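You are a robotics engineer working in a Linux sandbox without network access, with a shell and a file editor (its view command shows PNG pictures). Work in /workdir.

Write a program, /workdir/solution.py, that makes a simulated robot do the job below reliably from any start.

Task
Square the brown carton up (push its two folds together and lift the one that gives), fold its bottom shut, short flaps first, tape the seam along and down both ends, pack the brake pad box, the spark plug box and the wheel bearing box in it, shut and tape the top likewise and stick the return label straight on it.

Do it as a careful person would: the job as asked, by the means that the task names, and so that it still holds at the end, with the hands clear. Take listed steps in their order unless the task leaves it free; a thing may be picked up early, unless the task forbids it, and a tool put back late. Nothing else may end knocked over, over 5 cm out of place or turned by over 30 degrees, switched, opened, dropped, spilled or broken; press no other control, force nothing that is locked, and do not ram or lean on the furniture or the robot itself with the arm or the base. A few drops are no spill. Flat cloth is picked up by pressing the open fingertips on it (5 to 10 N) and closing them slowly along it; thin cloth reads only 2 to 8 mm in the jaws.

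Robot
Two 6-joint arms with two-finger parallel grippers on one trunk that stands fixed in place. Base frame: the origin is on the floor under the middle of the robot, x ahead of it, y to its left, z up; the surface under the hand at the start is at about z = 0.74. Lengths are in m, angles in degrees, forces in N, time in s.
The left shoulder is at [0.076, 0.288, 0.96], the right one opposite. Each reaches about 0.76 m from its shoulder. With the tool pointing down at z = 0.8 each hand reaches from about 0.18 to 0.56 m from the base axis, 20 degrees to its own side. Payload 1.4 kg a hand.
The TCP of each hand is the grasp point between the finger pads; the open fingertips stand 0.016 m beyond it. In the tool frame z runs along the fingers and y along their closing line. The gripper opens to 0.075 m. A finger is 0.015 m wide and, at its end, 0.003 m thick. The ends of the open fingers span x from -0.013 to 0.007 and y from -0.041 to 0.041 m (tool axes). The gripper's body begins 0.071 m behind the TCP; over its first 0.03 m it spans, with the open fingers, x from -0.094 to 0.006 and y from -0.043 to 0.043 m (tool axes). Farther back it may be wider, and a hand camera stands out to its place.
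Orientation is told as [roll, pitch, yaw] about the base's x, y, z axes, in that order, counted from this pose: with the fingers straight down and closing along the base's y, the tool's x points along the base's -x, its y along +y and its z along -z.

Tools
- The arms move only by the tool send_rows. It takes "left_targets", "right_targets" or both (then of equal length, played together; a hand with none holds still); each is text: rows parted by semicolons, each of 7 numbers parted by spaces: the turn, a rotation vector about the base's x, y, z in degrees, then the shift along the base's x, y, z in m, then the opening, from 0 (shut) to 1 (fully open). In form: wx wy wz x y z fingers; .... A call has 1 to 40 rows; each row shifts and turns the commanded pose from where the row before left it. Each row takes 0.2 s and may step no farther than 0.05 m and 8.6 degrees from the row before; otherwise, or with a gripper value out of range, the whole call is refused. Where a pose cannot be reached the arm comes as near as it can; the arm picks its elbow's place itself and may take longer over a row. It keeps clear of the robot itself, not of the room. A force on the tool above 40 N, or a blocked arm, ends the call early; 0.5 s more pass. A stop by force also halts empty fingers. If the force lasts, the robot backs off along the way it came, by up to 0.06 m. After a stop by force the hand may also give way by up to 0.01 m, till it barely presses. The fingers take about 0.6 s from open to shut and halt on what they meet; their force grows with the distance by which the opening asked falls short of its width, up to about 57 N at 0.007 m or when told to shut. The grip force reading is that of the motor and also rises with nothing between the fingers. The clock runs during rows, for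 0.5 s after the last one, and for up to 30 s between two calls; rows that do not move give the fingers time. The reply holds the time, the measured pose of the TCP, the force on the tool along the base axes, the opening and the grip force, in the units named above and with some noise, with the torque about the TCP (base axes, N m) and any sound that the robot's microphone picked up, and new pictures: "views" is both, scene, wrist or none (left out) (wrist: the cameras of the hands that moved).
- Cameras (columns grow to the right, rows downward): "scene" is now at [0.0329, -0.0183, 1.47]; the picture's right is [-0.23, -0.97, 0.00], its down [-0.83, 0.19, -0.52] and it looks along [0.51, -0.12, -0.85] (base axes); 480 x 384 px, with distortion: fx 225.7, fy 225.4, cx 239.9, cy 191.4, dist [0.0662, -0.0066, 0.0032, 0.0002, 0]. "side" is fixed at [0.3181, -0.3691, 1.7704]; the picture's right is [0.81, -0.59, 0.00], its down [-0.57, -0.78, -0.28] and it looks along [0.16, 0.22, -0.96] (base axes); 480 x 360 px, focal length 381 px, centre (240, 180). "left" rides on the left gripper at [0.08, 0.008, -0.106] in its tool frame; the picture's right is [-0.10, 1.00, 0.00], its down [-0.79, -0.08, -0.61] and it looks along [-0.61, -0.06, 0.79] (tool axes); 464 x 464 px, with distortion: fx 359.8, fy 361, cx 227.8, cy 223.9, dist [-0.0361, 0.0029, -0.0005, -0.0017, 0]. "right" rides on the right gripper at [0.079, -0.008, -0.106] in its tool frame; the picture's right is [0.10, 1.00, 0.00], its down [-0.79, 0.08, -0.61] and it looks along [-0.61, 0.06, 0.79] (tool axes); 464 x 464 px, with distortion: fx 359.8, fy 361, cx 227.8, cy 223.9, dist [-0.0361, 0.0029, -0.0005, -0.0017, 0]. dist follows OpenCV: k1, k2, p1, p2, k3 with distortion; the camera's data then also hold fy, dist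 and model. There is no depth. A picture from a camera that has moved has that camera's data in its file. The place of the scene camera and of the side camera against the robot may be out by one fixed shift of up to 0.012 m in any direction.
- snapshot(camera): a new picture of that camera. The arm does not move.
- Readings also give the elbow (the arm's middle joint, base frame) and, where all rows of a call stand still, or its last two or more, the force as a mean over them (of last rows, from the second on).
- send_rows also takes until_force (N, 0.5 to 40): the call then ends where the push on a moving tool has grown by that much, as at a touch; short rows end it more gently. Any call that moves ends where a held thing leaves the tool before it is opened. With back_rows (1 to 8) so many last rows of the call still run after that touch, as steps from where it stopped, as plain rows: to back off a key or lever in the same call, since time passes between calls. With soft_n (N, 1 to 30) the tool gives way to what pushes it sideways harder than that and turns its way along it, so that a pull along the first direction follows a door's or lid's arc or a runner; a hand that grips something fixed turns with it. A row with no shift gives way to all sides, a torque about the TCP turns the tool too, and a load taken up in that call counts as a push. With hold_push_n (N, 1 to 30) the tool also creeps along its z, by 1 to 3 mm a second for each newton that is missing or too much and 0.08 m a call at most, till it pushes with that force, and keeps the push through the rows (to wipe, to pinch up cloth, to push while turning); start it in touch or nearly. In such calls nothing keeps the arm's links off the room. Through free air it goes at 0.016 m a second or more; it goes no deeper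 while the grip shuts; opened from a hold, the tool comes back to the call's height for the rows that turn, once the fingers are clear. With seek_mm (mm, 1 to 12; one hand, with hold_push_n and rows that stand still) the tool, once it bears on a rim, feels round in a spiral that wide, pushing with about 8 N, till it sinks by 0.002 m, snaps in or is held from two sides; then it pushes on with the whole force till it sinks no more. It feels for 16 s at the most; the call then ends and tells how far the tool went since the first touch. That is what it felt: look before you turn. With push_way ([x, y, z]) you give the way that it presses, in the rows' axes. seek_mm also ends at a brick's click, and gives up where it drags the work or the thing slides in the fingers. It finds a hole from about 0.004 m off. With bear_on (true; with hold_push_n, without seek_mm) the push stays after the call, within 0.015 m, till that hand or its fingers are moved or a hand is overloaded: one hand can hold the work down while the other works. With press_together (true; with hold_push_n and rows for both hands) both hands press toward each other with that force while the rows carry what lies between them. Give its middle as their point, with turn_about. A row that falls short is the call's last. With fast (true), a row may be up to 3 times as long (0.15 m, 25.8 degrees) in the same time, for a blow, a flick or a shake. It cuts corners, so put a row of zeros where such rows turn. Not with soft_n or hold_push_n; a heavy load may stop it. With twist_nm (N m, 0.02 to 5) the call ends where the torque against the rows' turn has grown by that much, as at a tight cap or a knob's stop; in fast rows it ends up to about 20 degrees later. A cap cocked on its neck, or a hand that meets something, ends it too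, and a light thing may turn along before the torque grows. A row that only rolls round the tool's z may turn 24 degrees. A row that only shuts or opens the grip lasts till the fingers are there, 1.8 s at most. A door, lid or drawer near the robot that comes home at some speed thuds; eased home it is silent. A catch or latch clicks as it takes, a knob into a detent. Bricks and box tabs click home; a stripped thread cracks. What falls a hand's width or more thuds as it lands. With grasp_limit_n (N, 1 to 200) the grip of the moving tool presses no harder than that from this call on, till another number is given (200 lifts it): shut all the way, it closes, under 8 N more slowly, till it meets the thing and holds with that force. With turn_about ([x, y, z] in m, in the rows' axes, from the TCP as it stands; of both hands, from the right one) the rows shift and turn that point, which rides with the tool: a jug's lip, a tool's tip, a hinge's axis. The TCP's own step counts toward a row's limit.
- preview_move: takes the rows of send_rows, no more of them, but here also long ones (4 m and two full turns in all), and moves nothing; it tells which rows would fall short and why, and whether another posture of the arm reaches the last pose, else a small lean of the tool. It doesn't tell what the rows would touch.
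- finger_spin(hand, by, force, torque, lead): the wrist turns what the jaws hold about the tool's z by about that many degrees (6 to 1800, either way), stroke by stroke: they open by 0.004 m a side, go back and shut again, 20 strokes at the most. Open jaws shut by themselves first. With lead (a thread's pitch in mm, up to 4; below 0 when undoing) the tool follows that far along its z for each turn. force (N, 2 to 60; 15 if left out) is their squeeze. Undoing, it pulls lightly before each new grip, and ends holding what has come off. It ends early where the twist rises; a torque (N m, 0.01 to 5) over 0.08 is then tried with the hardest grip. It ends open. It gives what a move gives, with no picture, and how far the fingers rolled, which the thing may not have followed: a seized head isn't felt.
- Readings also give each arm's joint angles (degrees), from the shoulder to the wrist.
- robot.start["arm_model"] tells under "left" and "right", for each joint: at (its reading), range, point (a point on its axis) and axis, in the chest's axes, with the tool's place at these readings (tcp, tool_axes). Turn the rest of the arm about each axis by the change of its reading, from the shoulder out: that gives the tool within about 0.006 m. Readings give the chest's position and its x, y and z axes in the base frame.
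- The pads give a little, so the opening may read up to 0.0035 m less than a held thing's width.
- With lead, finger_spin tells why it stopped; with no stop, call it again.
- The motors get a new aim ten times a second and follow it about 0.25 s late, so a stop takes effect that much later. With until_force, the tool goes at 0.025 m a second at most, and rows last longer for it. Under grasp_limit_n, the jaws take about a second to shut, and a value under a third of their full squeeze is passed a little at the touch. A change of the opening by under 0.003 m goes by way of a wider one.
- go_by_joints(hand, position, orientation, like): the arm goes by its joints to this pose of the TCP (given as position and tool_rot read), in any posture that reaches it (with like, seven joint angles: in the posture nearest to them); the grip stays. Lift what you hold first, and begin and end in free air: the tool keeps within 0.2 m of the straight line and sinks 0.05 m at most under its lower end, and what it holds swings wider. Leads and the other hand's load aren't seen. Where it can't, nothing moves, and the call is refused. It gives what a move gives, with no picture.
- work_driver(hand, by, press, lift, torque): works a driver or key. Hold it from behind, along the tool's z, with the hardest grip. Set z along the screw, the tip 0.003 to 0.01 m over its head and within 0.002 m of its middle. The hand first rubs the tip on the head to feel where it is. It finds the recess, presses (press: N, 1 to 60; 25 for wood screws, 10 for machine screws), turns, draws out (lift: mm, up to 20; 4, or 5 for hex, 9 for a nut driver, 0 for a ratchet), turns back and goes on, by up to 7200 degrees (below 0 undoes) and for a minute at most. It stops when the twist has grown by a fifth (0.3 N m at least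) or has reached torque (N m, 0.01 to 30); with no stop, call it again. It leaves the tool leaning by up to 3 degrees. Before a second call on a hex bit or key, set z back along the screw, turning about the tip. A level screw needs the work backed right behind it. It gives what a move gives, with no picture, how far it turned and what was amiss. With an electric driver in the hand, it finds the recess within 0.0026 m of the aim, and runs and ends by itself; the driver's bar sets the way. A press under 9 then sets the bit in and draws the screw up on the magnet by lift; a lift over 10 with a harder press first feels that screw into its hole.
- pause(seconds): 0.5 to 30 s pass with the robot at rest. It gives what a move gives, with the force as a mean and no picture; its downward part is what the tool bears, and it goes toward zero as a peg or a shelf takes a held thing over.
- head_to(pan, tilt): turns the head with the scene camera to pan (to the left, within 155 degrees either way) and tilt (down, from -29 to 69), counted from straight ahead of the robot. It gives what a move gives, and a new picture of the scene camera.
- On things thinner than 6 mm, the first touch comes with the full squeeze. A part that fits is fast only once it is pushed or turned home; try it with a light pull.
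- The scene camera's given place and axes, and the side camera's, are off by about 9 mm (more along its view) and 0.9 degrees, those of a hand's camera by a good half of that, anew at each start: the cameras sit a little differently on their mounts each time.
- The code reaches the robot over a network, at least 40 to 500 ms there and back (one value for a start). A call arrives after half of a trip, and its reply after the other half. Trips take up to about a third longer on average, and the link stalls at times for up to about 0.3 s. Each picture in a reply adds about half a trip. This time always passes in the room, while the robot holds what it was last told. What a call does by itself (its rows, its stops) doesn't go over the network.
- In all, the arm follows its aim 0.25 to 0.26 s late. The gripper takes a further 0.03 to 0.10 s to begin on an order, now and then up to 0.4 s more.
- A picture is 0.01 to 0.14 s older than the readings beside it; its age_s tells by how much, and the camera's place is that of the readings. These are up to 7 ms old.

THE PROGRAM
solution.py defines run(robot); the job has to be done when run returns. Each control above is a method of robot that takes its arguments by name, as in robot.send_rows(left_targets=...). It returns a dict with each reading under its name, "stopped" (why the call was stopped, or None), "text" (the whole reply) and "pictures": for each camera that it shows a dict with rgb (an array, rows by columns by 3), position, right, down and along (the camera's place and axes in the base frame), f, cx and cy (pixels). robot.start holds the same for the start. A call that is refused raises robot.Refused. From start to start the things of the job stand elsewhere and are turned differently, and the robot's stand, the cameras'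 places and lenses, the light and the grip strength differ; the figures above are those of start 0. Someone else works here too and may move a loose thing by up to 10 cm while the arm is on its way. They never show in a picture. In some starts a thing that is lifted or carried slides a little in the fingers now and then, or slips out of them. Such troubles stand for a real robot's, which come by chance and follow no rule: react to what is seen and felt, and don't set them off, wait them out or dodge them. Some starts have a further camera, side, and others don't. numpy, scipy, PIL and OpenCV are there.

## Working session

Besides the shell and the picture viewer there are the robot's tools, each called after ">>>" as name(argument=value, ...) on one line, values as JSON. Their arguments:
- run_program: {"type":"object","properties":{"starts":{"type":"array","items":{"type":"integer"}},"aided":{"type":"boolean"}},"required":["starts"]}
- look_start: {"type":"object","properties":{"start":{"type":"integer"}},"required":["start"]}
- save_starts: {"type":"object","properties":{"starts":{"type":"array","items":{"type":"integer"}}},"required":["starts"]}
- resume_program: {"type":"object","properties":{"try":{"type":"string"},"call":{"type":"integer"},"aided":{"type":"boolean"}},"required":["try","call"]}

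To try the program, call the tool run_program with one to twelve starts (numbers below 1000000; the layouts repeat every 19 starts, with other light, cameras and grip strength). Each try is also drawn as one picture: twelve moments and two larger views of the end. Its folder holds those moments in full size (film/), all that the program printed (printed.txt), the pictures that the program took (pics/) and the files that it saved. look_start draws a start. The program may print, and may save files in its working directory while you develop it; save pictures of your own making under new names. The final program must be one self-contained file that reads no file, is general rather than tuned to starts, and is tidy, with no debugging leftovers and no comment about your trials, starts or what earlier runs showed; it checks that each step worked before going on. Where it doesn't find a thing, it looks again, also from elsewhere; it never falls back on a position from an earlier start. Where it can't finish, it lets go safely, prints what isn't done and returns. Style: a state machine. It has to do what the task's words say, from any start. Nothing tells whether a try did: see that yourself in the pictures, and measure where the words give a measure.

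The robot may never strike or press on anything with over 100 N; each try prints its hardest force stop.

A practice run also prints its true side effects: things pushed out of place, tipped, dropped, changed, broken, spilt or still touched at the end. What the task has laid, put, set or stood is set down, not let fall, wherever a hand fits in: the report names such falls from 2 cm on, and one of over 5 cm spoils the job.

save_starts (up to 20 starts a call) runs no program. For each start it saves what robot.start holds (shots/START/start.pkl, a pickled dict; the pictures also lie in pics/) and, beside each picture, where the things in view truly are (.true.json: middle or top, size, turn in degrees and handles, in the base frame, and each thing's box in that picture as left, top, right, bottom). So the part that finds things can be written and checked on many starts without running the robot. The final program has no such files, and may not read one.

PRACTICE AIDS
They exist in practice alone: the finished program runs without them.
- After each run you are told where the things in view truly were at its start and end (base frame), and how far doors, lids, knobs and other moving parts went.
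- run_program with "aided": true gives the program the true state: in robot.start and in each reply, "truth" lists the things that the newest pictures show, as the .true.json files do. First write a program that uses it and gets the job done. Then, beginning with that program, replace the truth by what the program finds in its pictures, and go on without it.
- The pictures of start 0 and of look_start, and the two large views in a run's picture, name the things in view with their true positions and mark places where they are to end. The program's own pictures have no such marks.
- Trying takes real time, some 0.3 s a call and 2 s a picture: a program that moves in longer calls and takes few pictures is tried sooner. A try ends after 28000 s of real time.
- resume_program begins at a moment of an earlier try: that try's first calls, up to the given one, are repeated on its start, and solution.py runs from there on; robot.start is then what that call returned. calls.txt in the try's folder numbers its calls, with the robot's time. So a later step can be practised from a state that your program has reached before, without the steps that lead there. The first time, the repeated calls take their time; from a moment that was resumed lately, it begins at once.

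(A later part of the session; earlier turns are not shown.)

```bash
cd /workdir; sed -n 1,420p src/e_job.py
```

```text
# ---------------------------------------------------------------- the job

PARKED = {h: (vec(0.17, 0.55 * SIDE[h], 1.02), tool(0, -15, 60 * SIDE[h])) for h in HANDS}
WORK_PLACES = {'short flaps': (-0.13, 84), 'long flaps': (-0.18, 64), 'turning': (-0.15, 90), 'packing': (-0.085, 92)}
TAPING_PLACES = np.array([(0.34, -0.21, 120), (0.37, -0.205, 124), (0.4, -0.185, 130), (0.43, -0.17, 132), (0.46, -0.15, 134)])
LABEL_LANE = -0.042
FLEX, PINNING, BOX_WEIGHT = 0.00033, 22.0, 2.0
PACKING_GRASP, BOX_GRASPS = (32, 0), [(lean, station) for station in (0, 0.45, -0.45) for lean in (20, 10, 32, 0, 42, -10, -20, -32)]
ENOUGH, MOST_VISITS, MOST_FAILURES = 0.4, 40, 6
RETRIES = {'square': 'straighten', 'stand_up': 'check_standing', 'tape': 'take_gun', 'tape_end': 'check_tape',
           'check_tape': 'take_gun', 'stick_label': 'take_label'}
BERTHS = {'spark': (-0.04, 0, -22), 'brake': (0.026, 0, 14), 'bearing': (0.015, 0.034, 8)}


class Job:
    """The state machine. Each state is a method that returns the name of the next one."""

    def __init__(self, body, eyes):
        self.body, self.eyes = body, eyes
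        self.things, self.gun, self.gun_home, self.work_x, self.places = {}, None, None, None, {}
        self.blank, self.carton, self.former, self.face, self.steady = None, None, None, 'bottom', {'stand'}
        self.grasp, self.gun_place, self.held, self.pinch, self.lag = None, None, None, None, np.zeros(6)
        self.failures, self.visits, self.interrupted = Counter(), Counter(), None

    # ------------------------------------------------------------ helpers

    def obstacles(self, without=()):
        """Blocks for all but the carton."""
        blocks = [block for name, block in self.things.items() if name not in without]
        if 'feeder' in self.things and 'label' not in without:
            blocks.append(standing(vec(*LABEL[:2] + 0.006, FEEDER[2]), label_on(self.things['feeder'])))
        return blocks + (gun_blocks(self.gun) if self.gun and 'gun' not in without else [])

    def bulk(self):
        """One block round the carton."""
        return self.carton.hull() if self.carton else blank_block(self.blank)

    def everything(self, without=()):
        own = self.carton.blocks(hollow=True) if self.carton else [blank_block(self.blank)] if self.blank else []
        return self.obstacles(without) + own

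    def room_at(self, spots, spheres):
        """For each spot, the least gap between the things on the table and these spheres when shifted there."""
        return np.min([distance_to(spots[:, None] + spheres[:, :3], block) - spheres[:, 3] for block in self.obstacles()], axis=(0, 2))

    def park(self):
        self.body.bring(PARKED, self.everything())
        self.body.settle()

    def see_all(self):
        eyes, view, ahead = self.eyes, self.eyes.look(), vec(0.5, -0.2, TABLE)
        eyes.find_table(view)
        self.things['stand'] = self.seek(eyes.stand, ahead, view)
        self.blank = self.seek(eyes.flat_blank, ahead, view)
        self.things['feeder'] = self.seek(eyes.feeder, ahead + 0.3 * Y, view)
        self.things.update({name: self.seek(partial(eyes.box, name=name), ahead + 0.3 * Y, view) for name in BOXES})
        self.gun = self.seek(eyes.gun, ahead - 0.35 * Y, view)

    def seek(self, find, near, view=None):
        """What find makes of the head's usual view or, failing that, of views by the hands and with the head turned."""
        hands, failure = sorted(HANDS, key=lambda h: -SIDE[h] * (near[1] + 0.15)), None
        looks = [lambda: view or self.eyes.look(), *(partial(self.look_at, h, near * (1, 1, 0) + TABLE * Z, -Z, 0.4) for h in hands),
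                 *(partial(self.eyes.look, gaze=gaze) for gaze in OTHER_GAZES)]
        for look in looks:
            try:
                return find(look())
            except (Unseen, NoWay) as trouble:
                failure = failure or trouble
            finally:
                self.park()
        raise failure

    def overview(self, handled=None):
        """A picture of the table without the arms, after which the loose things are known in their present places."""
        self.park()
        eyes, view = self.eyes, self.eyes.look(screens=self.carton.blocks() if self.carton else ())
        for name, block in self.things.items():
            if name == handled or name not in self.steady and eyes.has_left(view, [block._replace(half=0.9 * block.half)]):
                self.things[name] = self.seek(eyes.feeder if name == 'feeder' else partial(eyes.box, name=name), block.centre, view)
        if self.gun and (handled == 'gun' or eyes.has_left(view, disc(*self.gun, 0.045, 0.02, 8) + [gun_handle(self.gun)])):
            self.gun = self.seek(eyes.gun, self.gun[0], view)
        view.screens = [DECK, *self.obstacles()]
        return view

    def see_blank(self):
        self.blank = self.seek(partial(self.eyes.blank, guess=self.blank), self.bulk().centre, self.overview())
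        return self.blank

    def see_carton(self):
        """Find the carton where it should be or, after it was carried, as it was before."""
        guesses = [carton for carton in (self.carton, self.former) if carton]
        self.carton, self.former = self.seek(partial(self.eyes.likeliest_carton, guesses=guesses), self.carton.centre, self.overview()), None
        return self.carton

    def approach(self, poses, watched=None):
        """Bring the hands up to the carton or another thing, and make sure that it has stayed in its place meanwhile."""
        self.body.bring(poses, self.everything())
        if self.eyes.has_left(self.eyes.look(), watched or ([self.carton.trunk()] if self.carton else blank_plates(self.blank))):
            raise Trouble('the thing that the hands came for has been moved')

    def drag(self, ways, axes, watched=None):
        """Press the fingertips on a thing and draw it along their ways, pulling the harder the more they lag."""
        body, pull = self.body, {h: 0 * Z for h in ways}

        def pressing(k, force, height=0.0):
            return {h: (*body.bearing(h, ways[h][k] + height * Z, axes[h], pull[h] - force * Z), 0) for h in ways}

        self.approach(pressing(0, 0, 0.04), watched)
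        body.track([pressing(0, 0, 0.025), pressing(0, 0, 0.015)], step=0.015)
        body.follow(pressing(0, 7), step=0.012)
        ways, last = {h: way + (body.tip(h) - way[0]) * (1, 1, 0) for h, way in ways.items()}, len(ways[min(ways)]) - 1
        for k in [*range(1, last), *[last] * 4]:
            body.follow(pressing(k, 7), step=0.015)
            misses = {h: (ways[h][k] - body.tip(h)) * (1, 1, 0) for h in ways}
            if k == last and max(map(np.linalg.norm, misses.values())) < 0.006:
                break
            pull = {h: np.clip(pull[h] + 70 * misses[h], -8, 8) for h in ways}
        ways, pull = {h: [ways[h][last] - misses[h]] for h in ways}, {h: 0 * Z for h in ways}
        body.follow(side_by_side([pressing(0, 4), pressing(0, 0, 0.05)]), step=0.02)

    def loosen(self, h, blocks, top, worth):
        """Draw a thing that a hand cannot grasp to where it can. top is a spot on it, and worth rates each shift."""
        others = [block for block in self.everything() if not any(np.array_equal(block.centre, own.centre) for own in blocks)]
        rim, plans = np.vstack([outline(block) * (1, 1, 0) + (TABLE + 0.005) * Z for block in blocks]), []

        def room(shift):
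            return min(self.eyes.within_table(rim[::4] + shift).min(), *(distance_to(rim + shift, block).min() for block in others))

        for shift in [far * yawed(angle)[:, 0] for far in (0.025, 0.04, 0.06, 0.09, 0.12, 0.15) for angle in range(0, 360, 30)]:
            lack = min(room(k * shift) - min(room(0 * shift) + 0.01 * k, 0.01) for k in (0.2, 0.4, 0.6, 0.8, 1))
            plans.append((np.mean([min(worth(k * shift), 0.8) for k in (0.75, 1, 1.15)]) + 100 * min(lack, 0) - 3 * np.linalg.norm(shift), shift))
        shift = max(plans, key=lambda plan: plan[0])[1]
        print('   loosen', top.round(3), shift.round(3), max(plan[0] for plan in plans))  # DEV
        way = top + np.linspace(0, 1, 5 if np.linalg.norm(shift) < 0.1 else 9)[:, None] * (shift + 0.01 * unit(shift))
        options = leanings((15, 30, 45, 60), range(-150, 181, 30), (0, 45, -45, 90, -90))
        self.drag({h: way}, {h: self.best_axes(h, options, way[::2], others)}, [block._replace(half=0.8 * block.half) for block in blocks])

    def look_at(self, h, target, way, *distances):
        """A view of a point by a hand's camera from one of these distances, as nearly along a way as the arm allows."""
        p, R, sight = map(np.concatenate, zip(*(self.eyes.aims(h, target[None], distance, self.everything()) for distance in distances)))
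        for k in np.argsort(-sight @ unit(way))[:4]:
            with suppress(NoWay):
                self.body.bring({h: (p[k], R[k], 1.0)}, self.everything())
                return self.eyes.look(h)
        raise NoWay('the %s camera cannot be brought there' % h)

    def place(self, where):
        """The carton as near to a working place as the things on the table let it be."""
        x, y, toward = self.places[where]
        spots = np.array([vec(x + dx, y + dy, TABLE + 0.01) for dx in np.arange(-0.02, 0.04, 0.01) for dy in np.arange(-0.15, 0.04, 0.01)])
        half = vec(LENGTH / 2 + 0.01, WIDTH / 2 + (0.03 if toward < 100 else 0), 0)
        room = self.room_at(spots, np.c_[outline(Block(0 * Z, yawed(toward), half)), np.zeros(80)])
        spot = spots[np.argmax(np.minimum(room, 0.025) - 0.1 * np.linalg.norm(spots[:, :2] - (x, y), axis=1))]
        return self.carton.settled(*spot[:2], yawed(toward))

    def is_at(self, where, reach, degrees):
        goal = self.place(where)
        return (np.linalg.norm((goal.centre - self.carton.centre)[:2]) < reach
                and abs(wrap(heading(self.carton.axes[:, 0]) - self.places[where][2])) < degrees)

    def best_axes(self, h, options, tips, blocks, opening=0):
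        """The first of these tool axes that leaves about the most room with the fingertips at each of the tips."""
        R = np.repeat(options[:, None], len(tips), 1)
        worth = self.body.worth(h, behind(np.array(tips), R), R, [blocks] * len(tips), opening)
        return options[np.argmax(worth > worth.max() - 0.1)]

    def hover(self, h, poses, opening):
        """Bring a hand to the first of these poses that leaves about the most room."""
        worth = self.body.worth(h, *stacked([[pose] for pose in poses]), [self.everything()], opening, margin=0.01)
        self.body.bring({h: (*poses[np.argmax(worth > worth.max() - 0.1)], opening)}, self.everything())

    def clasp(self, h, way, frames, spot, openings):
        """The best way for a hand to bear on its end wall all along a way: its worth, tool axes in the frames', and opening.

        Two fingertips across the wall keep the carton from turning and shearing; shut fingers reach farther round.
        """
        gaps, way, frames = [0.008] * len(way) + [0.035] * 2, [*way, way[0], way[-1]], np.array([*frames, frames[0], frames[-1]])
        tips, found = np.array([pose.at(*spot + SIDE[h] * (LENGTH / 2 + gap) * X) for pose, gap in zip(way, gaps)]), []
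        for opening in openings:
            options, liking = [], []
            for slant in np.radians((25, 33, 41, 50) if opening else (36, 45, 55, 62, 68)):
                for around in np.radians(np.arange(0, 360, 10)):
                    lean = vec(0, math.cos(around), math.sin(around))
                    z = -SIDE[h] * X * math.cos(slant) - lean * math.sin(slant)
                    for flat in (np.cross(X, lean), np.cross(lean, X)):
                        options.append(np.column_stack([np.cross(flat, z), flat, z] if opening else [flat, np.cross(z, flat), z]))
                        liking.append(0.3 + 0.3 * abs(lean[2]) if opening else 0)
            R = frames @ np.array(options)[:, None]
            worth = self.body.worth(h, behind(tips, R), R, [self.obstacles() + pose.blocks() for pose in way], opening, margin=0.01)
            worth = np.minimum(worth, 0.8) + liking
            found.append((worth.max(), options[np.argmax(worth)], opening))
        return max(found, key=lambda option: option[0])

    def carry(self, goal, squeeze=9.0):
        """Clasp the carton by its end walls and set it down at goal, or half way there if the hands have little room.

        To tip it, they clasp it near the side that has to come up, so that its weight swings it round, and roll it down.
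        """
        body, start, plans = self.body, self.carton, []
        if abs(goal.axes[2] @ start.axes[2]) < 0.5:
            spot, openings = 0.05 * goal.axes[2] - 0.018 * Z, (0,)
            way = start.way_to(goal.propped(24), 6, 0.014) + [goal.propped(16), goal.propped(8), goal]
            ways = [(way, most, (90 - most) / 100) for most in (90, 75, 62, 52)]
        else:
            spot, openings, way = 0 * Z, (0.65, 0), start.way_to(goal, 7, 0.003)
            ways = [(way, 180, 0), (start.way_to(start.way_to(goal, 3, 0)[2], 5, 0.003), 180, 0.35)]
        for way, most, drawback in ways:
            swings = [turn_of(pose.axes @ start.axes.T) for pose in way]
            frames = [turn(swing * most / max(np.linalg.norm(swing), most)) @ start.axes for swing in swings]
            found = {h: self.clasp(h, way, frames, spot, openings) for h in HANDS}
            plans.append((min(option[0] for option in found.values()) - drawback, way, frames, found))
            if plans[-1][0] + drawback > 0.7:
                break
        worth, way, frames, found = max(plans, key=lambda plan: plan[0])
        print('   clasp', [round(p[0], 2) for p in plans], [(found[h][1][:, 2].round(2), found[h][2]) for h in HANDS])  # DEV
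        if worth < -0.6:
            raise NoWay('the hands have no room to clasp the carton')

        def holding(k, force=0.0, gap=0.0, weight=0.0, height=0.0):
            tips = {h: way[k].at(*spot + SIDE[h] * (LENGTH / 2 + 0.005 + gap) * X) + height * Z for h in HANDS}
            return {h: (*body.bearing(h, tips[h], frames[k] @ found[h][1], weight * Z - SIDE[h] * force * way[k].axes[:, 0]), found[h][2]) for h in HANDS}

        self.approach(holding(0, gap=0.03))
        body.track([holding(0, gap=0.02), holding(0, gap=0.012)], step=0.015)
        body.follow(holding(0, squeeze), step=0.012, swing=3, rest=1)
        self.former, self.carton = start, way[-1]
        body.follow(side_by_side([holding(k, squeeze, weight=1.0) for k in range(1, len(way) - 1)]), step=0.012, swing=4)
        body.follow(holding(-1, squeeze, height=-0.005), step=0.008, swing=3)
        body.follow(side_by_side([holding(-1, height=-0.005), holding(-1, gap=0.03, height=-0.005)]), step=0.012, swing=3)

    def carry_by_flap(self, goal):
        """Take the empty carton to goal by a long flap, for a clasp would crush it while both ends are open.

        In a tipping, its low edge trails on the table and the flap bends, so that the hand need not turn as far.
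        """
        body, tipping = self.body, self.carton.axes[2, 2] < 0.5
        if not tipping:
            aim = goal.moved(goal.centre + np.clip(goal.centre - self.carton.centre, -0.018, 0.018) * (1, 1, 0), goal.axes)
        else:
            trailing = goal.moved(goal.centre + (0.042 if goal.legs else 0.012) * goal.axes[:, 1] - 0.01 * Y, yawed(-7 * goal.legs) @ goal.axes)
            aim = trailing.propped(11)
        way = self.carton.way_to(aim, 6, 0.003)[1:-1]

        def pinching(pose, grip, share, depth=0.035, bent=True):
            h, i, slant, station, bend = grip
            radial, normal = pose.flap_axes(i, (bend + 7) * share - bend if tipping else 0)
            z = -SIDE[h] * pose.axes[:, 0] * math.sin(math.radians(slant)) - radial * math.cos(math.radians(slant))
            y = normal * SIDE[h] * (1 if i == 3 else -1)
            R = np.column_stack([np.cross(y, z), y, z])
            reach = (FLAP - depth) * (radial if bent else pose.axes[:, 2])
            return behind(pose.hinge(i)[0] + SIDE[h] * station * pose.axes[:, 0] + reach, R), R

        plans = []
        for h in HANDS:
            grips = [(h, i, slant, station, bend) for bend in ((18, 28) if tipping else (0,)) for station in (0.02, 0.05, 0.075)
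                     for i in ((3,) if tipping else (2, 3)) for slant in (30, 40, 20, 50, 0)]
            paths = [[pinching(way[0], grip, 0, -0.025, False)] + [pinching(pose, grip, k / 5) for k, pose in enumerate(way)] for grip in grips]
            scenes = [self.obstacles() + pose.blocks(without=(2, 3)) for pose in way[:1] + way]
            worth = body.worth(h, *stacked(paths), scenes, 0.7, [body.aim[OTHER[h]]] * len(scenes), 0.012)
            best = np.argmax(worth > worth.max() - 0.15)
            plans.append((worth[best] - grips[best][4] / 100, grips[best], paths[best]))
        worth, grip, path = max(plans, key=lambda plan: plan[0])
        print('   pinch', grip, round(worth, 2))  # DEV
        if worth < -0.3:
            raise NoWay('the hands have no room at the long flaps')
        h = grip[0]
        self.approach({h: (*path[0], 0.9)})
        body.track([{h: pinching(way[0], grip, 0, depth, False)} for depth in (-0.01, 0.015, 0.035)], step=0.02)
        body.grip(h, 0, grasp_limit_n=30)
        if body.width(h) < 0.0008:
            raise Trouble('the hand missed the flap')
        self.former, self.carton = self.carton, goal
        body.follow({h: path[2:]}, step=0.02, swing=5)
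        body.track([{h: (path[-1][0] - 0.006 * Z, path[-1][1])}] * 2, step=0.008)
        body.grip(h, 0.9, grasp_limit_n=200)
        R = path[-1][1]
        body.follow({h: [(behind(goal.hinge(grip[1])[0] + (FLAP - depth) * Z + SIDE[h] * grip[3] * goal.axes[:, 0], R), R) for depth in (0.025, -0.03)]}, step=0.012)

    def shift_carton(self, where, state):
        if self.face == 'bottom' and max(self.carton.flaps[:2]) < 80:
            self.carry_by_flap(self.place(where))
        else:
            self.carry(self.place(where))
        self.see_carton()
        return state

    # ------------------------------------------------------------ states: squaring

    def survey(self):
        """Look at the table, then show the flat carton to the hands' cameras so that the arms and all cameras agree."""
        body, eyes = self.body, self.eyes
        self.park()
        self.see_all()
        views = []
        for h in HANDS:
            for pose in eyes.calibration_poses(h, self.blank, self.everything()):
                body.bring({h: pose}, self.everything())
                views.append(eyes.look(h, self.obstacles()))
            self.park()
        scene = eyes.look()
        if np.linalg.norm(eyes.flat_blank(scene).fold - self.blank.fold) > 0.006:
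            raise Trouble('the flat carton was moved')
        eyes.calibrate(views, scene, self.blank)
        self.see_all()
        self.plan_places()
        return 'clear'

    def plan_places(self):
        """Choose where the carton is worked on: on the table, and with room for the tape gun before the leaflet's stand."""
        table, stand = self.eyes.table[:, 0], self.things['stand']
        edge = float(table[np.abs(table[:, 1]) < 0.7, 0].min())
        self.work_x = float(np.clip(edge + 0.12, 0.39, 0.43))
        while self.work_x > edge + 0.1 and distance_to(vec(self.work_x + 0.13, -0.25, 0.76), stand) < 0.04:
            self.work_x -= 0.01
        self.places = {name: (max(self.work_x - 0.03, 0.38) if name == 'packing' else self.work_x, *place) for name, place in WORK_PLACES.items()}
        for x in np.arange(np.clip(edge + 0.135, 0.405, 0.45), 0.335, -0.005):
            place = self.places['taping'] = [float(np.interp(x, TAPING_PLACES[:, 0], column)) for column in TAPING_PLACES.T]
            hub, axes = self.gun_at(-0.17, -0.05, -20, Carton(vec(*place[:2], TABLE + HEIGHT / 2), yawed(place[2])))
            if (distance_to(hub + GUN_SPHERES[:, :3] @ axes.T, stand) - GUN_SPHERES[:, 3]).min() > 0.03:
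                break

    def work_area(self, right=0.6, left=0.045):
        return Block(vec(self.work_x, (left - right) / 2, TABLE), np.eye(3), vec(0.14, (left + right) / 2, 0.19))

    def clear(self):
        """Set the tape gun farther to the right and the boxes farther to the left, if they lie in the way of the work."""
        if self.visits['clear'] > 9:
            return 'straighten'
        if min(distance_to(outline(block), self.work_area(0.48)).min() for block in gun_blocks(self.gun)) < 0:
            self.move_gun(self.gun_rest())
            self.see_gun()
            return 'clear'
        names = [name for name in BOXES if distance_to(outline(self.things[name]), self.work_area()).min() < 0]
        names = names or [name for name in BOXES if self.reach_for(name, [PACKING_GRASP], [self.work_area(left=0.02)])[0] < ENOUGH]
        if not names:
            return 'straighten'
        self.free_box(max(names, key=lambda name: self.reach_for(name, BOX_GRASPS)[0]))
        return 'clear'

    def straighten(self):
        """Drag the flat carton under two fingertips until its folds lie left and right, with room for the hands."""
        body, blank = self.body, self.blank
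        middle, error = blank_block(blank).centre, wrap(90 - heading(blank.axes[:, 0]))
        spots = np.array([vec(self.work_x + x, y, middle[2]) for x in np.arange(-0.03, 0.07, 0.01) for y in np.arange(-0.38, -0.13, 0.01)])

        def room(spots, swing, hands=()):
            axes, cover = yawed(swing) @ blank.axes, hand_spheres(0)
            spheres = [np.c_[outline(Block(0 * Z, axes, blank_block(blank).half)), np.zeros(80)]]
            for h in hands:
                R = axes @ yawed(-90) @ tool(-21 if h == 'left' else 8, -10, 0)
                spheres.append(np.c_[behind(0.225 * SIDE[h] * axes[:, 0], R) + cover[:, :3] @ R.T, cover[:, 3]])
            return self.room_at(spots, np.vstack(spheres))

        def rating(spots, swing):
            return np.minimum(room(spots, swing, HANDS), 0.02) - 0.12 * np.abs(spots - (self.work_x + 0.02, -0.2, middle[2])) @ (1, 0.4, 0)

        ratings, present, plans = rating(spots, error), min(room(middle[None], 0)[0], 0.012), []
        if blank.angle > 12 or abs(error) < 8 and rating(middle[None], 0)[0] > ratings.max() - 0.009 - 0.002 * self.visits['straighten']:
            return 'square'
        for swing in np.clip(error, -32, 32) * vec(1, 0.5, 0):
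            way = np.min([room(middle + k * (spots - middle), k * swing) - min(present + 0.02 * k, 0.012) for k in (0.1, 0.25, 0.5, 0.75, 1)], axis=0)
            merits = ratings + 4 * np.minimum(way, 0) + 0.002 * abs(swing)
            plans.append((merits.max(), swing, spots[np.argmax(merits)]))
        _, swing, goal = max(plans, key=lambda plan: plan[0])
        print('   drag', middle[:2].round(3), round(error), '->', goal[:2].round(3), round(swing), round(_, 3))  # DEV

        ways = {h: np.array([vec(*(middle + k * (goal - middle))[:2], TABLE + 0.01) + yawed(swing * (k - 0.5)) @ (0.1 * SIDE[h] * Y)
                             for k in np.linspace(0, 1, 7)]) for h in HANDS}
        options = {h: leanings((25, 35, 48), 10 - SIDE[h] * vec(50, 25, 75), (0, 45, -45, 90, -90)) for h in HANDS}
        self.drag(ways, {h: self.best_axes(h, options[h], ways[h][::3], self.obstacles()) for h in HANDS})
        self.blank = Blank(goal + yawed(swing) @ (blank.fold - middle), yawed(swing) @ blank.axes, blank.angle)
        self.see_blank()
        return 'straighten'

    def square(self):
        """Push the folds together, lift the right one, and bend the walls past square so that they spring back to it."""
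        body, blank = self.body, self.blank
        frame, fold, first = blank.axes @ yawed(-90), blank.fold, blank.angle if blank.angle > 12 else 0
        squeeze = min(24 + 2 * self.failures['square'], 29)

        def holding(angle, push, gap=0.0, height=0.0, down=0.0, slid=0.0):
            a, radius = math.radians(angle), np.interp(angle, [0, 25, 60, 100], [0.171, 0.168, 0.158, 0.148])
            origin, floating, gap = fold - slid * blank.axes[:, 0], height > 0 or slid > 0, gap - FLEX * push
            chord = vec(0, LENGTH + WIDTH * math.cos(a), -WIDTH * math.sin(a))
            right = origin + frame @ vec(0, -LENGTH - radius * math.cos(a) - gap, radius * math.sin(a) + height - 0.004)
            left = origin + frame @ vec(0, 0.004 + gap, height + (0.012 if slid else -0.002))
            force = push * unit(chord) * (1, 1, angle > 24) - down * Z
            roll = np.interp(angle, [65, 95, 120], [21, 42, 60]), np.interp(angle, [12, 30, 80], [6, 14, 28])
            return {'left': (*body.bearing('left', left, frame @ tool(-roll[0], -10, 0), frame @ vec(0, -0.95 * force[1], -(4 + down) * (not floating))), 0),
                    'right': (*body.bearing('right', right, frame @ tool(roll[1], -10, 0), frame @ force), 0)}

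        def span():
            return np.linalg.norm(body.tip('left') - body.tip('right')) + FLEX * (body.force('left') - body.force('right')) @ blank.axes[:, 0]

        self.approach(holding(first, 0, 0.018, 0.05))
        body.follow(holding(first, 0, 0.018, down=2), step=0.01)
        fold = fold + blank.axes[:, 0] * ((body.tip('left') - fold) @ blank.axes[:, 0] - 0.004)
        body.follow({'right': [holding(first, push, down=1)['right'] for push in (0, 5)]}, step=0.008, swing=3)
        if not first:
            body.follow(holding(0, 11, down=2), step=0.008, swing=3)
            if span() < LENGTH + WIDTH - 0.02:
                raise Trouble('a fingertip slid over its fold')
            body.follow(holding(0, squeeze, down=1), step=0.008, swing=3, rest=1)
            flat = span()
            lifting = ((6, squeeze), (12, squeeze), (18, squeeze - 3), (24, 17), (30, 14))
            body.follow(side_by_side([holding(*way) for way in lifting]), step=0.006, swing=3, rest=1)
            if span() > flat - 0.005:
                body.follow(side_by_side([holding(*way) for way in ((18, 12), (8, 9), (3, 3), (2, 0, 0.015))]), step=0.012, swing=3)
                raise Trouble('the fold does not give')
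        pushes = {18: 18, 24: 16, 30: 14, 37: 11, 45: 9, 55: 7, 68: 5}
        body.follow(side_by_side([holding(angle, push) for angle, push in pushes.items() if angle > min(first or 30, 60)]), step=0.007, swing=3)
        way = [holding(68, 4.5, slid=slid) for slid in (0.001, 0.06, 0.12)]
        way += [holding(angle, 3, slid=0.12) for angle in (80, 90, 100, 110, 120)]
        body.follow(side_by_side(way), step=0.008, swing=3)
        fold, hinge = (fold - (0.12 + k) * blank.axes[:, 0] for k in (0, LENGTH))
        body.shift({'left': 0.13 * blank.axes[:, 0] + 0.07 * Z}, step=0.015)

        def bending(angle, force):
```

```bash
cd /workdir; sed -n 420,720p src/e_job.py
```

```text
        def bending(angle, force):
            a = math.radians(angle)
            tip = hinge + frame @ vec(0, 0.025, 0) + frame @ vec(0, -math.cos(a), math.sin(a)) * 0.14
            return body.bearing('right', tip, frame @ tool(25, -10, 0), frame @ vec(0, 0.3, -1) * force)

        body.follow({'right': [bending(125, 1), bending(135, 4), bending(140, 8)]}, step=0.008, swing=3, rest=8)
        body.follow({'right': [bending(angle, 0) for angle in (130, 115, 100, 85, 70)]}, step=0.012, swing=3)
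        self.blank = Blank(fold + 0.03 * blank.axes[:, 0], blank.axes, 86)
        return 'check_square'

    def check_square(self):
        return 'stand_up' if abs(self.see_blank().angle - 90) < 14 else 'straighten'

    def stand_up(self):
        blank = self.blank
        middle = blank_block(blank).centre
        self.carton = Carton(middle, blank.axes @ turn(-90 * X)).settled(*middle[:2], blank.axes @ turn(-90 * X))
        self.carry_by_flap(self.place('short flaps'))
        return 'check_standing'

    def check_standing(self):
        with suppress(Unseen):
            if self.see_carton().axes[2, 2] > 0.5:
                return 'fold_short'
        self.carton = self.former = None
        return 'check_square'

    # ------------------------------------------------------------ states: shutting

    def fold_short(self):
        """Fold the short flaps in, and on past level where there is room, so that they stay down."""
        if not self.is_at('short flaps', 0.03, 8):
            return self.shift_carton('short flaps', 'fold_short')
        body, carton = self.body, self.carton
        first, last = carton.flaps[:2], (175, 175 if self.face == 'bottom' else 108)

        def folding(angle, force=0.0, gap=0.0, back=False):
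            poses = {}
            for i, h in enumerate(HANDS):
                a = np.clip(angle, 0.59 * (last[i] - 12) - 5 if back else first[i], last[i])
                R = turn(-carton.axes[:, 0] * np.interp(a, [20, 70, 120, 170], [10, 3, 3, 10]))
                R = R @ carton.end_on(i, np.interp(a, [60, 110, 160, 175], [45, 35, 14, 4]))
                normal = carton.flap_axes(i, a)[1]
                tip = carton.touching(i, a, R, np.interp(a, [60, 140], [0.058, 0.05]), -0.008) + gap * normal
                poses[h] = (*body.bearing(h, tip, R, -force * normal), 0.6)
            return poses

        self.approach(folding(0, gap=0.025))
        body.track([folding(0, gap=0.012), folding(0, gap=0.004)], step=0.012)
        for angles in ((10, 21, 32), range(43, 100, 11), range(109, 181, 11)):
            body.follow(side_by_side([folding(a, np.interp(a, [0, 30, 150], [2, 4.5, 6])) for a in angles]), step=0.012, swing=4, rest=1)
            if body.lags(folding(angles[-1]), 0.022):
                body.follow(folding(0, gap=0.025), step=0.015)
                raise Trouble('a short flap does not go in')
        body.follow(side_by_side([folding(a, back=True) for a in (165, 145, 120, 95, 70, 50)] + [folding(50, gap=0.03, back=True)]), step=0.015)
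        carton.flaps[:2] = [0.59 * (a - 12) for a in last]
        flaps = self.see_carton().flaps
        return 'fold_long' if flaps[0] > 75 and flaps[1] > 42 else 'fold_short'

    def fold_long(self):
        """Fold the near flap with the left hand, then the far one with the right.

        Meanwhile the other hand keeps a flap down with one finger and backs the wall with the other.
        """
        if not self.is_at('long flaps', 0.03, 8):
            return self.shift_carton('long flaps', 'fold_long')
        body, carton = self.body, self.carton
        along, across = carton.axes.T[:2]
        job = {'left': (2, turn(-25 * along) @ carton.end_on(0, 30), -0.012, 1), 'right': (3, leaning(heading(along) + 10, 48, -20), -0.04, 0)}

        def on_flap(h, angle, force=0 * Z, gap=0.0):
            i, R, station, opening = job[h]
            finger = carton.touching(i, angle, R, 0.066, station) + gap * carton.flap_axes(i, angle)[1]
            return (*body.arms[h].pushing(behind(finger - 0.0375 * opening * R[:, 1], R), R, [(finger, force)]), opening)

        def straddling(height, force=0 * Z, gap=0.0, back=0.0):
            tip = carton.at(-0.085 - back, 0.03 - (WIDTH + CARD) / 2 - gap, HEIGHT / 2 - 0.004 + height)
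            return (*body.bearing('right', tip, carton.end_on(1, 57), force), 0.8)

        def fold(h, brace, skew):
            angles, force, goal = np.arange(-20, 111, 2.0), 7.0, 0
            arc = np.array([on_flap(h, a)[0] for a in angles])
            for _ in range(14):
                k = np.argmin(np.linalg.norm(arc - body.pose(h)[0], axis=1))
                slid = max((arc[k] - body.pose(h)[0]) @ carton.flap_axes(job[h][0], angles[k])[0] - 0.005, 0)
                reached = angles[k] - 1000 * slid
                if reached > 84:
                    return
                if slid > 0.03:
                    break
                force = np.clip(force + 0.12 * (goal - reached), 2, 14)
                goal = min(92, max(goal, reached + 18))
                radial, normal = carton.flap_axes(job[h][0], goal - 8)
                push = -force * normal + (250 * slid - 2) * radial
                push += skew * (push @ across) * along
                body.follow({h: on_flap(h, goal, push), OTHER[h]: brace(-push * (1, 1, 0))}, step=0.015)
            raise Trouble('a long flap does not go down')

        self.approach({'right': straddling(0.04, gap=0.026, back=0.07), 'left': on_flap('left', carton.flaps[2], gap=0.025)})
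        body.track([{'right': straddling(0.04, gap=0.026, back=back)} for back in (0.055, 0.03)], step=0.015)
        body.follow({'right': [straddling(0.025, -2 * Z, 0.02, 0.005), straddling(0, -5 * Z, 0.012), straddling(0, -5 * Z)],
                     'left': on_flap('left', carton.flaps[2])}, step=0.012)
        fold('left', lambda force: straddling(0, force - 5 * Z), 0.4)
        body.follow({'left': on_flap('left', 90, -11 * Z - 3 * across), 'right': straddling(0, gap=0.02)}, step=0.015)
        body.follow({'right': straddling(0.04, gap=0.026, back=0.075)}, step=0.02)
        carton.flaps[:3] = 92, 92, 90
        body.bring({'right': on_flap('right', carton.flaps[3], gap=0.025)}, self.everything())
        body.follow({'right': on_flap('right', carton.flaps[3])}, step=0.012)
        fold('right', lambda force: on_flap('left', 90, force - 12 * Z), 0)
        body.follow({h: [on_flap(h, a) for a in (90, 70, 46)] + [on_flap(h, 46, gap=0.025)] for h in HANDS}, step=0.015)
        carton.flaps[2:] = 48, 48
        self.see_carton()
        return 'take_gun'

    # ------------------------------------------------------------ states: taping

    def gun_holding(self, gun, force=0 * Z):
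        """The command under which the gun in the right hand is at this pose and its roller exerts that force."""
        return self.body.upheld('right', compose(gun, self.grasp), [(gun[0] + gun[1] @ ROLLER, force)])

    def grasp_worth(self, guns, grasp):
        """For each list of gun poses, how well the right hand can have this grasp at all of them."""
        p, R = stacked([[compose((gun[0] + height * Z, gun[1]), grasp) for gun in way for height in (0, 0.06)] for way in guns])
        return self.body.worth('right', p, R, [self.obstacles(without=['gun']) + [self.bulk()]] * p.shape[1], 0.75, margin=0.01)

    def pick_gun(self, grasp):
        body = self.body
        p, R = compose(self.gun, grasp)
        self.hover('right', [(p + 0.08 * Z + offset * R[:, 0], R) for offset in (0.02, 0)], 0.75)
        self.gun = self.eyes.gun_close_by(self.eyes.look('right'), self.gun)
        self.gun_home = self.gun_home or self.gun
        body.descend('right', compose(self.gun, grasp))
        body.grip('right', 0, grasp_limit_n=200, rest=1)
        if not 0.012 < body.width('right') < 0.035:
            raise Trouble('the hand missed the handle of the tape gun')
        self.grasp, self.gun_place, self.gun = grasp, self.gun, None
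        body.hold('right', grasp, GUN_SPHERES, GUN_WEIGHT)
        body.follow({'right': [self.gun_holding((self.gun_place[0] + height * Z, self.gun_place[1])) for height in (0.0, 0.04)]}, step=0.015)

    def check_grasp(self):
        self.grasp = self.eyes.gun_in_hand(self.eyes.look('right'), self.grasp)
        self.body.hold('right', self.grasp, GUN_SPHERES, GUN_WEIGHT)

    def put_gun(self, gun):
        body = self.body
        body.travel('right', compose((gun[0] + 0.04 * Z, gun[1]), self.grasp), self.everything())
        with suppress(Unseen):
            self.check_grasp()
        body.follow({'right': [self.gun_holding((gun[0] + 0.01 * Z, gun[1])), compose((gun[0] - 0.004 * Z, gun[1]), self.grasp)]}, step=0.01)
        body.grip('right', 0.75)
        body.forget_load('right')
        self.grasp, self.gun = None, gun
        body.shift({'right': 0.07 * Z}, step=0.02)

    def see_gun(self):
        self.overview('gun')
        return self.gun

    def move_gun(self, goal):
        grasps = [gun_grasp(pitch, backward) for backward in (False, True) for pitch in (20, 30, 10, 40)]
        self.pick_gun(max(grasps, key=lambda grasp: min(self.grasp_worth([[self.gun, goal]], grasp)[0], 0.8)))
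        self.put_gun(goal)

    def gun_rest(self):
        """A place beside the work, and near its own, where the gun lies so that the hand can take it both ways round."""
        home, bulk = self.gun_home or self.gun, self.bulk()
        blocks = [self.things['stand'], self.work_area(0.47), bulk._replace(half=bulk.half + 0.03 * np.abs(bulk.axes[2]))]
        guns = [(vec(x, y, home[0][2]), yawed(toward)) for toward in range(35, 80, 8) for x in np.arange(0.33, 0.6, 0.03) for y in np.arange(-0.75, -0.45, 0.025)]
        worth = np.minimum(*(self.grasp_worth([[gun] for gun in guns], gun_grasp(20, backward)) for backward in (True, False)))
        for k, gun in enumerate(guns):
            spots = np.vstack([outline(block)[::2] for block in gun_blocks(gun)])
            room = min(self.eyes.within_table(gun[0])[0] - 0.06, *(distance_to(spots, block).min() for block in blocks))
            worth[k] = min(worth[k], room / 0.025) - 1.5 * np.linalg.norm(gun[0] - home[0])
        print('   rest', guns[np.argmax(worth)][0].round(2), heading(guns[np.argmax(worth)][1][:, 0]), worth.max().round(2))  # DEV
        return guns[np.argmax(worth)]

    def take_gun(self):
        """Taping needs the hand's camera on the side of the gun's head; the wrist reaches that only once the gun is turned."""
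        if min(self.carton.flaps[2:]) < 35:
            return 'fold_long'
        if not self.is_at('taping', 0.025, 5):
            return self.shift_carton('taping', 'take_gun')
        gun = self.see_gun()
        if self.grasp_worth([[gun]], gun_grasp(20, True))[0] < ENOUGH:
            self.move_gun(self.gun_rest())
            return 'take_gun'
        self.pick_gun(gun_grasp(20, True))
        return 'tape'

    def gun_at(self, station, height, lean, carton=None):
        """The gun with its roller over that station of the seam, at a height above the flaps."""
        carton = carton or self.carton
        return gun_rolling(carton.at(station, 0, TOP + height), carton.axes[:, 0], lean)

    def roll(self, station, height, lean, force=0 * Z, times=1):
        """Move the roller toward a place, learning what the arm lags behind. Returns its station and height."""
        body, arm, gun = self.body, self.body.arms['right'], self.gun_at(station, height, lean)
        for _ in range(times):
            body.follow({'right': arm.chain(arm.angles(*self.gun_holding(gun, force))[0] + self.lag)[:2]}, step=0.012, swing=4)
            held = compose(body.pose('right'), invert(self.grasp))
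            roller = held[0] + held[1] @ ROLLER
            miss = gun[0] + gun[1] @ ROLLER - roller
            give = unit(force) * (miss @ unit(force)) if force.any() else 0
            error = arm.angles(*compose((gun[0] - give, gun[1]), self.grasp))[0] - arm.angles(*body.pose('right'))[0]
            self.lag = self.lag + 0.6 * error * min(1, 0.012 / np.linalg.norm(miss - give + 1e-9))
            if np.linalg.norm(miss - give) < 0.005:
                break
        return (self.carton.axes.T @ (roller - self.carton.at(0, 0, TOP)))[[0, 2]]

    def roll_on_wall(self, station, heights, lean):
        """Roll over an end wall, and once more and harder unless the tape is heard to come off the roll. Returns the push."""
        inward, rips = -np.sign(station) * self.carton.axes[:, 0], self.body.sounds['rip']
        for push in (6.5 * inward, 9 * inward):
            for share, height in [(0.3, heights[0]), (0.65, heights[0])] + [(1, height) for height in heights]:
                if abs(self.roll(station, height, lean, share * push)[0]) < abs(station) - 0.022:
                    raise Trouble('the carton gives way to the roller')
            if self.body.sounds['rip'] > rips:
                return push
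            self.roll(1.08 * station, heights[0], lean, times=4)
        raise Trouble('no tape comes off the roll')

    def tape(self):
        """Roll up the right end wall and along half the seam, while the left hand holds both long flaps down."""
        body, carton = self.body, self.carton

        def on_seam(height, force, opening=0.5, back=0.0):
            return (*body.bearing('left', carton.at(0.08 + back, 0, TOP + height), carton.end_on(0, 43), -force * Z), opening)

        self.approach({'right': compose(self.gun_at(-0.175, -0.045, -20), self.grasp), 'left': on_seam(0.08, 0, 1)})
        raised = min(carton.flaps[2:]) < 75
        body.follow({'left': [on_seam(0.045, 4 * raised, 1), on_seam(0.02, 9 * raised, 1), on_seam(0.005, 13 * raised, 0.8), on_seam(0, 15)]}, step=0.012)
        self.lag = np.zeros(6)
        self.check_grasp()
        self.roll(-0.165, -0.045, -20, times=5)
        self.roll(-0.15, -0.045, -20, times=2)
        push = self.roll_on_wall(-0.136, (-0.045, -0.036, -0.027, -0.018), -20)
        self.roll(-0.138, -0.01, -18, 0.3 * push)
        for way in ((-0.142, 0.008, -10), (-0.137, 0.018, 0), (-0.127, 0.022, 8), (-0.112, 0.02, 15)):
            self.roll(*way)
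        self.check_grasp()
        for station in np.arange(-0.105, -0.02, 0.018):
            self.roll(station, ROLLER_RADIUS, 16, -7 * Z)
        carton.flaps = [90] * 4
        body.follow({'left': on_seam(0.03, 0, back=0.04)}, step=0.02)
        return 'tape_end'

    def pin(self, carton, grasp):
        """How the left hand best pins the carton down beside the seam while the gun passes: worth, fingertips and tool axes."""
        body, arm = self.body, self.body.arms['left']
        R = np.tile(leanings(range(20, 71, 10), range(-150, -59, 15), (0, 45, -45, 90, -90)), (3, 1, 1))
        tips = np.repeat([carton.at(station, -0.06, TOP) for station in (0.02, 0.055, 0.082)], len(R) // 3, 0)
        p = behind(tips, R)
        q, share = arm.yielding(p, R, [(tips, -PINNING * Z)])
        worth = 2 * body.worth('left', p[:, None], R[:, None], [self.obstacles() + [carton.trunk()]], 0, margin=0.01)
        worth = np.min([worth, share, arm.room(p, R) / 11, arm.room(*arm.chain(q)[:2]) / 8], axis=0)
        for way in ((0.03, 0.01, 32), (0.1, 0.01, 48), (0.148, 0, 60), (0.136, -0.052, 60)):
            other = compose(self.gun_at(*way, carton), grasp)
            gaps = [body.gaps('left', angles, [], 0, other)[0] for angles in (arm.angles(p, R)[0], q)]
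            worth = np.min([worth, gaps[0][:, 14:].min(1) / 0.015, gaps[0][:, 38:].min(1) / 0.045, gaps[1][:, 38:].min(1) / 0.045], axis=0)
        k = np.argmax(worth - 0.5 * np.abs((tips - carton.centre) @ carton.axes[:, 0] - 0.06))
        print('   pin', worth[k].round(2), share[k].round(2), (carton.axes.T @ (tips[k] - carton.centre)).round(2), Rotation.from_matrix(R[k] @ DOWN).as_euler('ZYZ', degrees=True).round())  # DEV
        return worth[k], tips[k], R[k]

    def tape_end(self):
        """Roll on along the seam and down the left end wall, and tip the gun there till it cuts the tape."""
        body = self.body
        _, tip, R = self.pin(self.carton, self.grasp)
        body.bring({'left': (behind(tip + 0.03 * Z, R), R, 0)}, self.everything())
        body.track([{'left': (behind(tip + 0.015 * Z, R), R)}] * 2, step=0.015)
        body.follow({'left': [body.bearing('left', tip, R, -force * Z) for force in (6, 14, PINNING)]}, step=0.015)
        self.check_grasp()
        for station, lean in ((-0.012, 22), (0.01, 28), (0.035, 32), (0.06, 36), (0.08, 42), (0.095, 46), (0.106, 50)):
            rise = self.roll(station, ROLLER_RADIUS, lean, -7 * Z)[1] - ROLLER_RADIUS
        for station, height, lean in ((0.12, 0.014, 53), (0.135, 0.014, 57), (0.147, 0.004, 60)):
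            self.roll(station, rise + height, lean)
        self.check_grasp()
        self.roll(0.147, rise - 0.018, 60, times=6)
        push = self.roll_on_wall(0.136, rise - vec(0.018, 0.027, 0.036, 0.045, 0.052), 60)
        snaps = body.sounds['snap']
        for lean, share in ((52, 1), (43, 0.8), (34, 0.6)):
            self.roll(0.136, rise - 0.052, lean, share * push)
            if body.sounds['snap'] > snaps:
                break
        for way in ((0.15, -0.052, lean - 3), (0.165, -0.05, min(lean - 5, 35)), (0.185, -0.04, 27)):
            self.roll(*way)
        body.follow({'left': (behind(tip + 0.05 * Z, R), R)}, step=0.02)
        body.bring({'left': PARKED['left']}, self.everything())
        self.put_gun(self.gun_place)
        return 'check_tape'

    def check_tape(self):
        """The tape has to lie on both long flaps and on both end walls."""
        carton, top = self.see_carton(), HEIGHT / 2 + CARD
        shares = [self.eyes.taped(self.eyes.look(), carton, carton.seam())]
        for h in HANDS:
            wall = np.array([carton.at(SIDE[h] * (LENGTH / 2 + CARD), y, top - z) for z in (0.012, 0.018, 0.024, 0.03) for y in (-0.008, 0, 0.008)])
            shares.append(self.eyes.taped(self.look_at(h, wall.mean(0), -SIDE[h] * carton.axes[:, 0] - 0.5 * Z, 0.22, 0.26, 0.3), carton, wall))
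        print('   tape', np.round(shares, 2))  # DEV
        if min(shares) < 0.7:
            raise Trouble('the tape does not lie all along the seam and down both ends')
        return 'turn_over' if self.face == 'bottom' else 'take_label'
```

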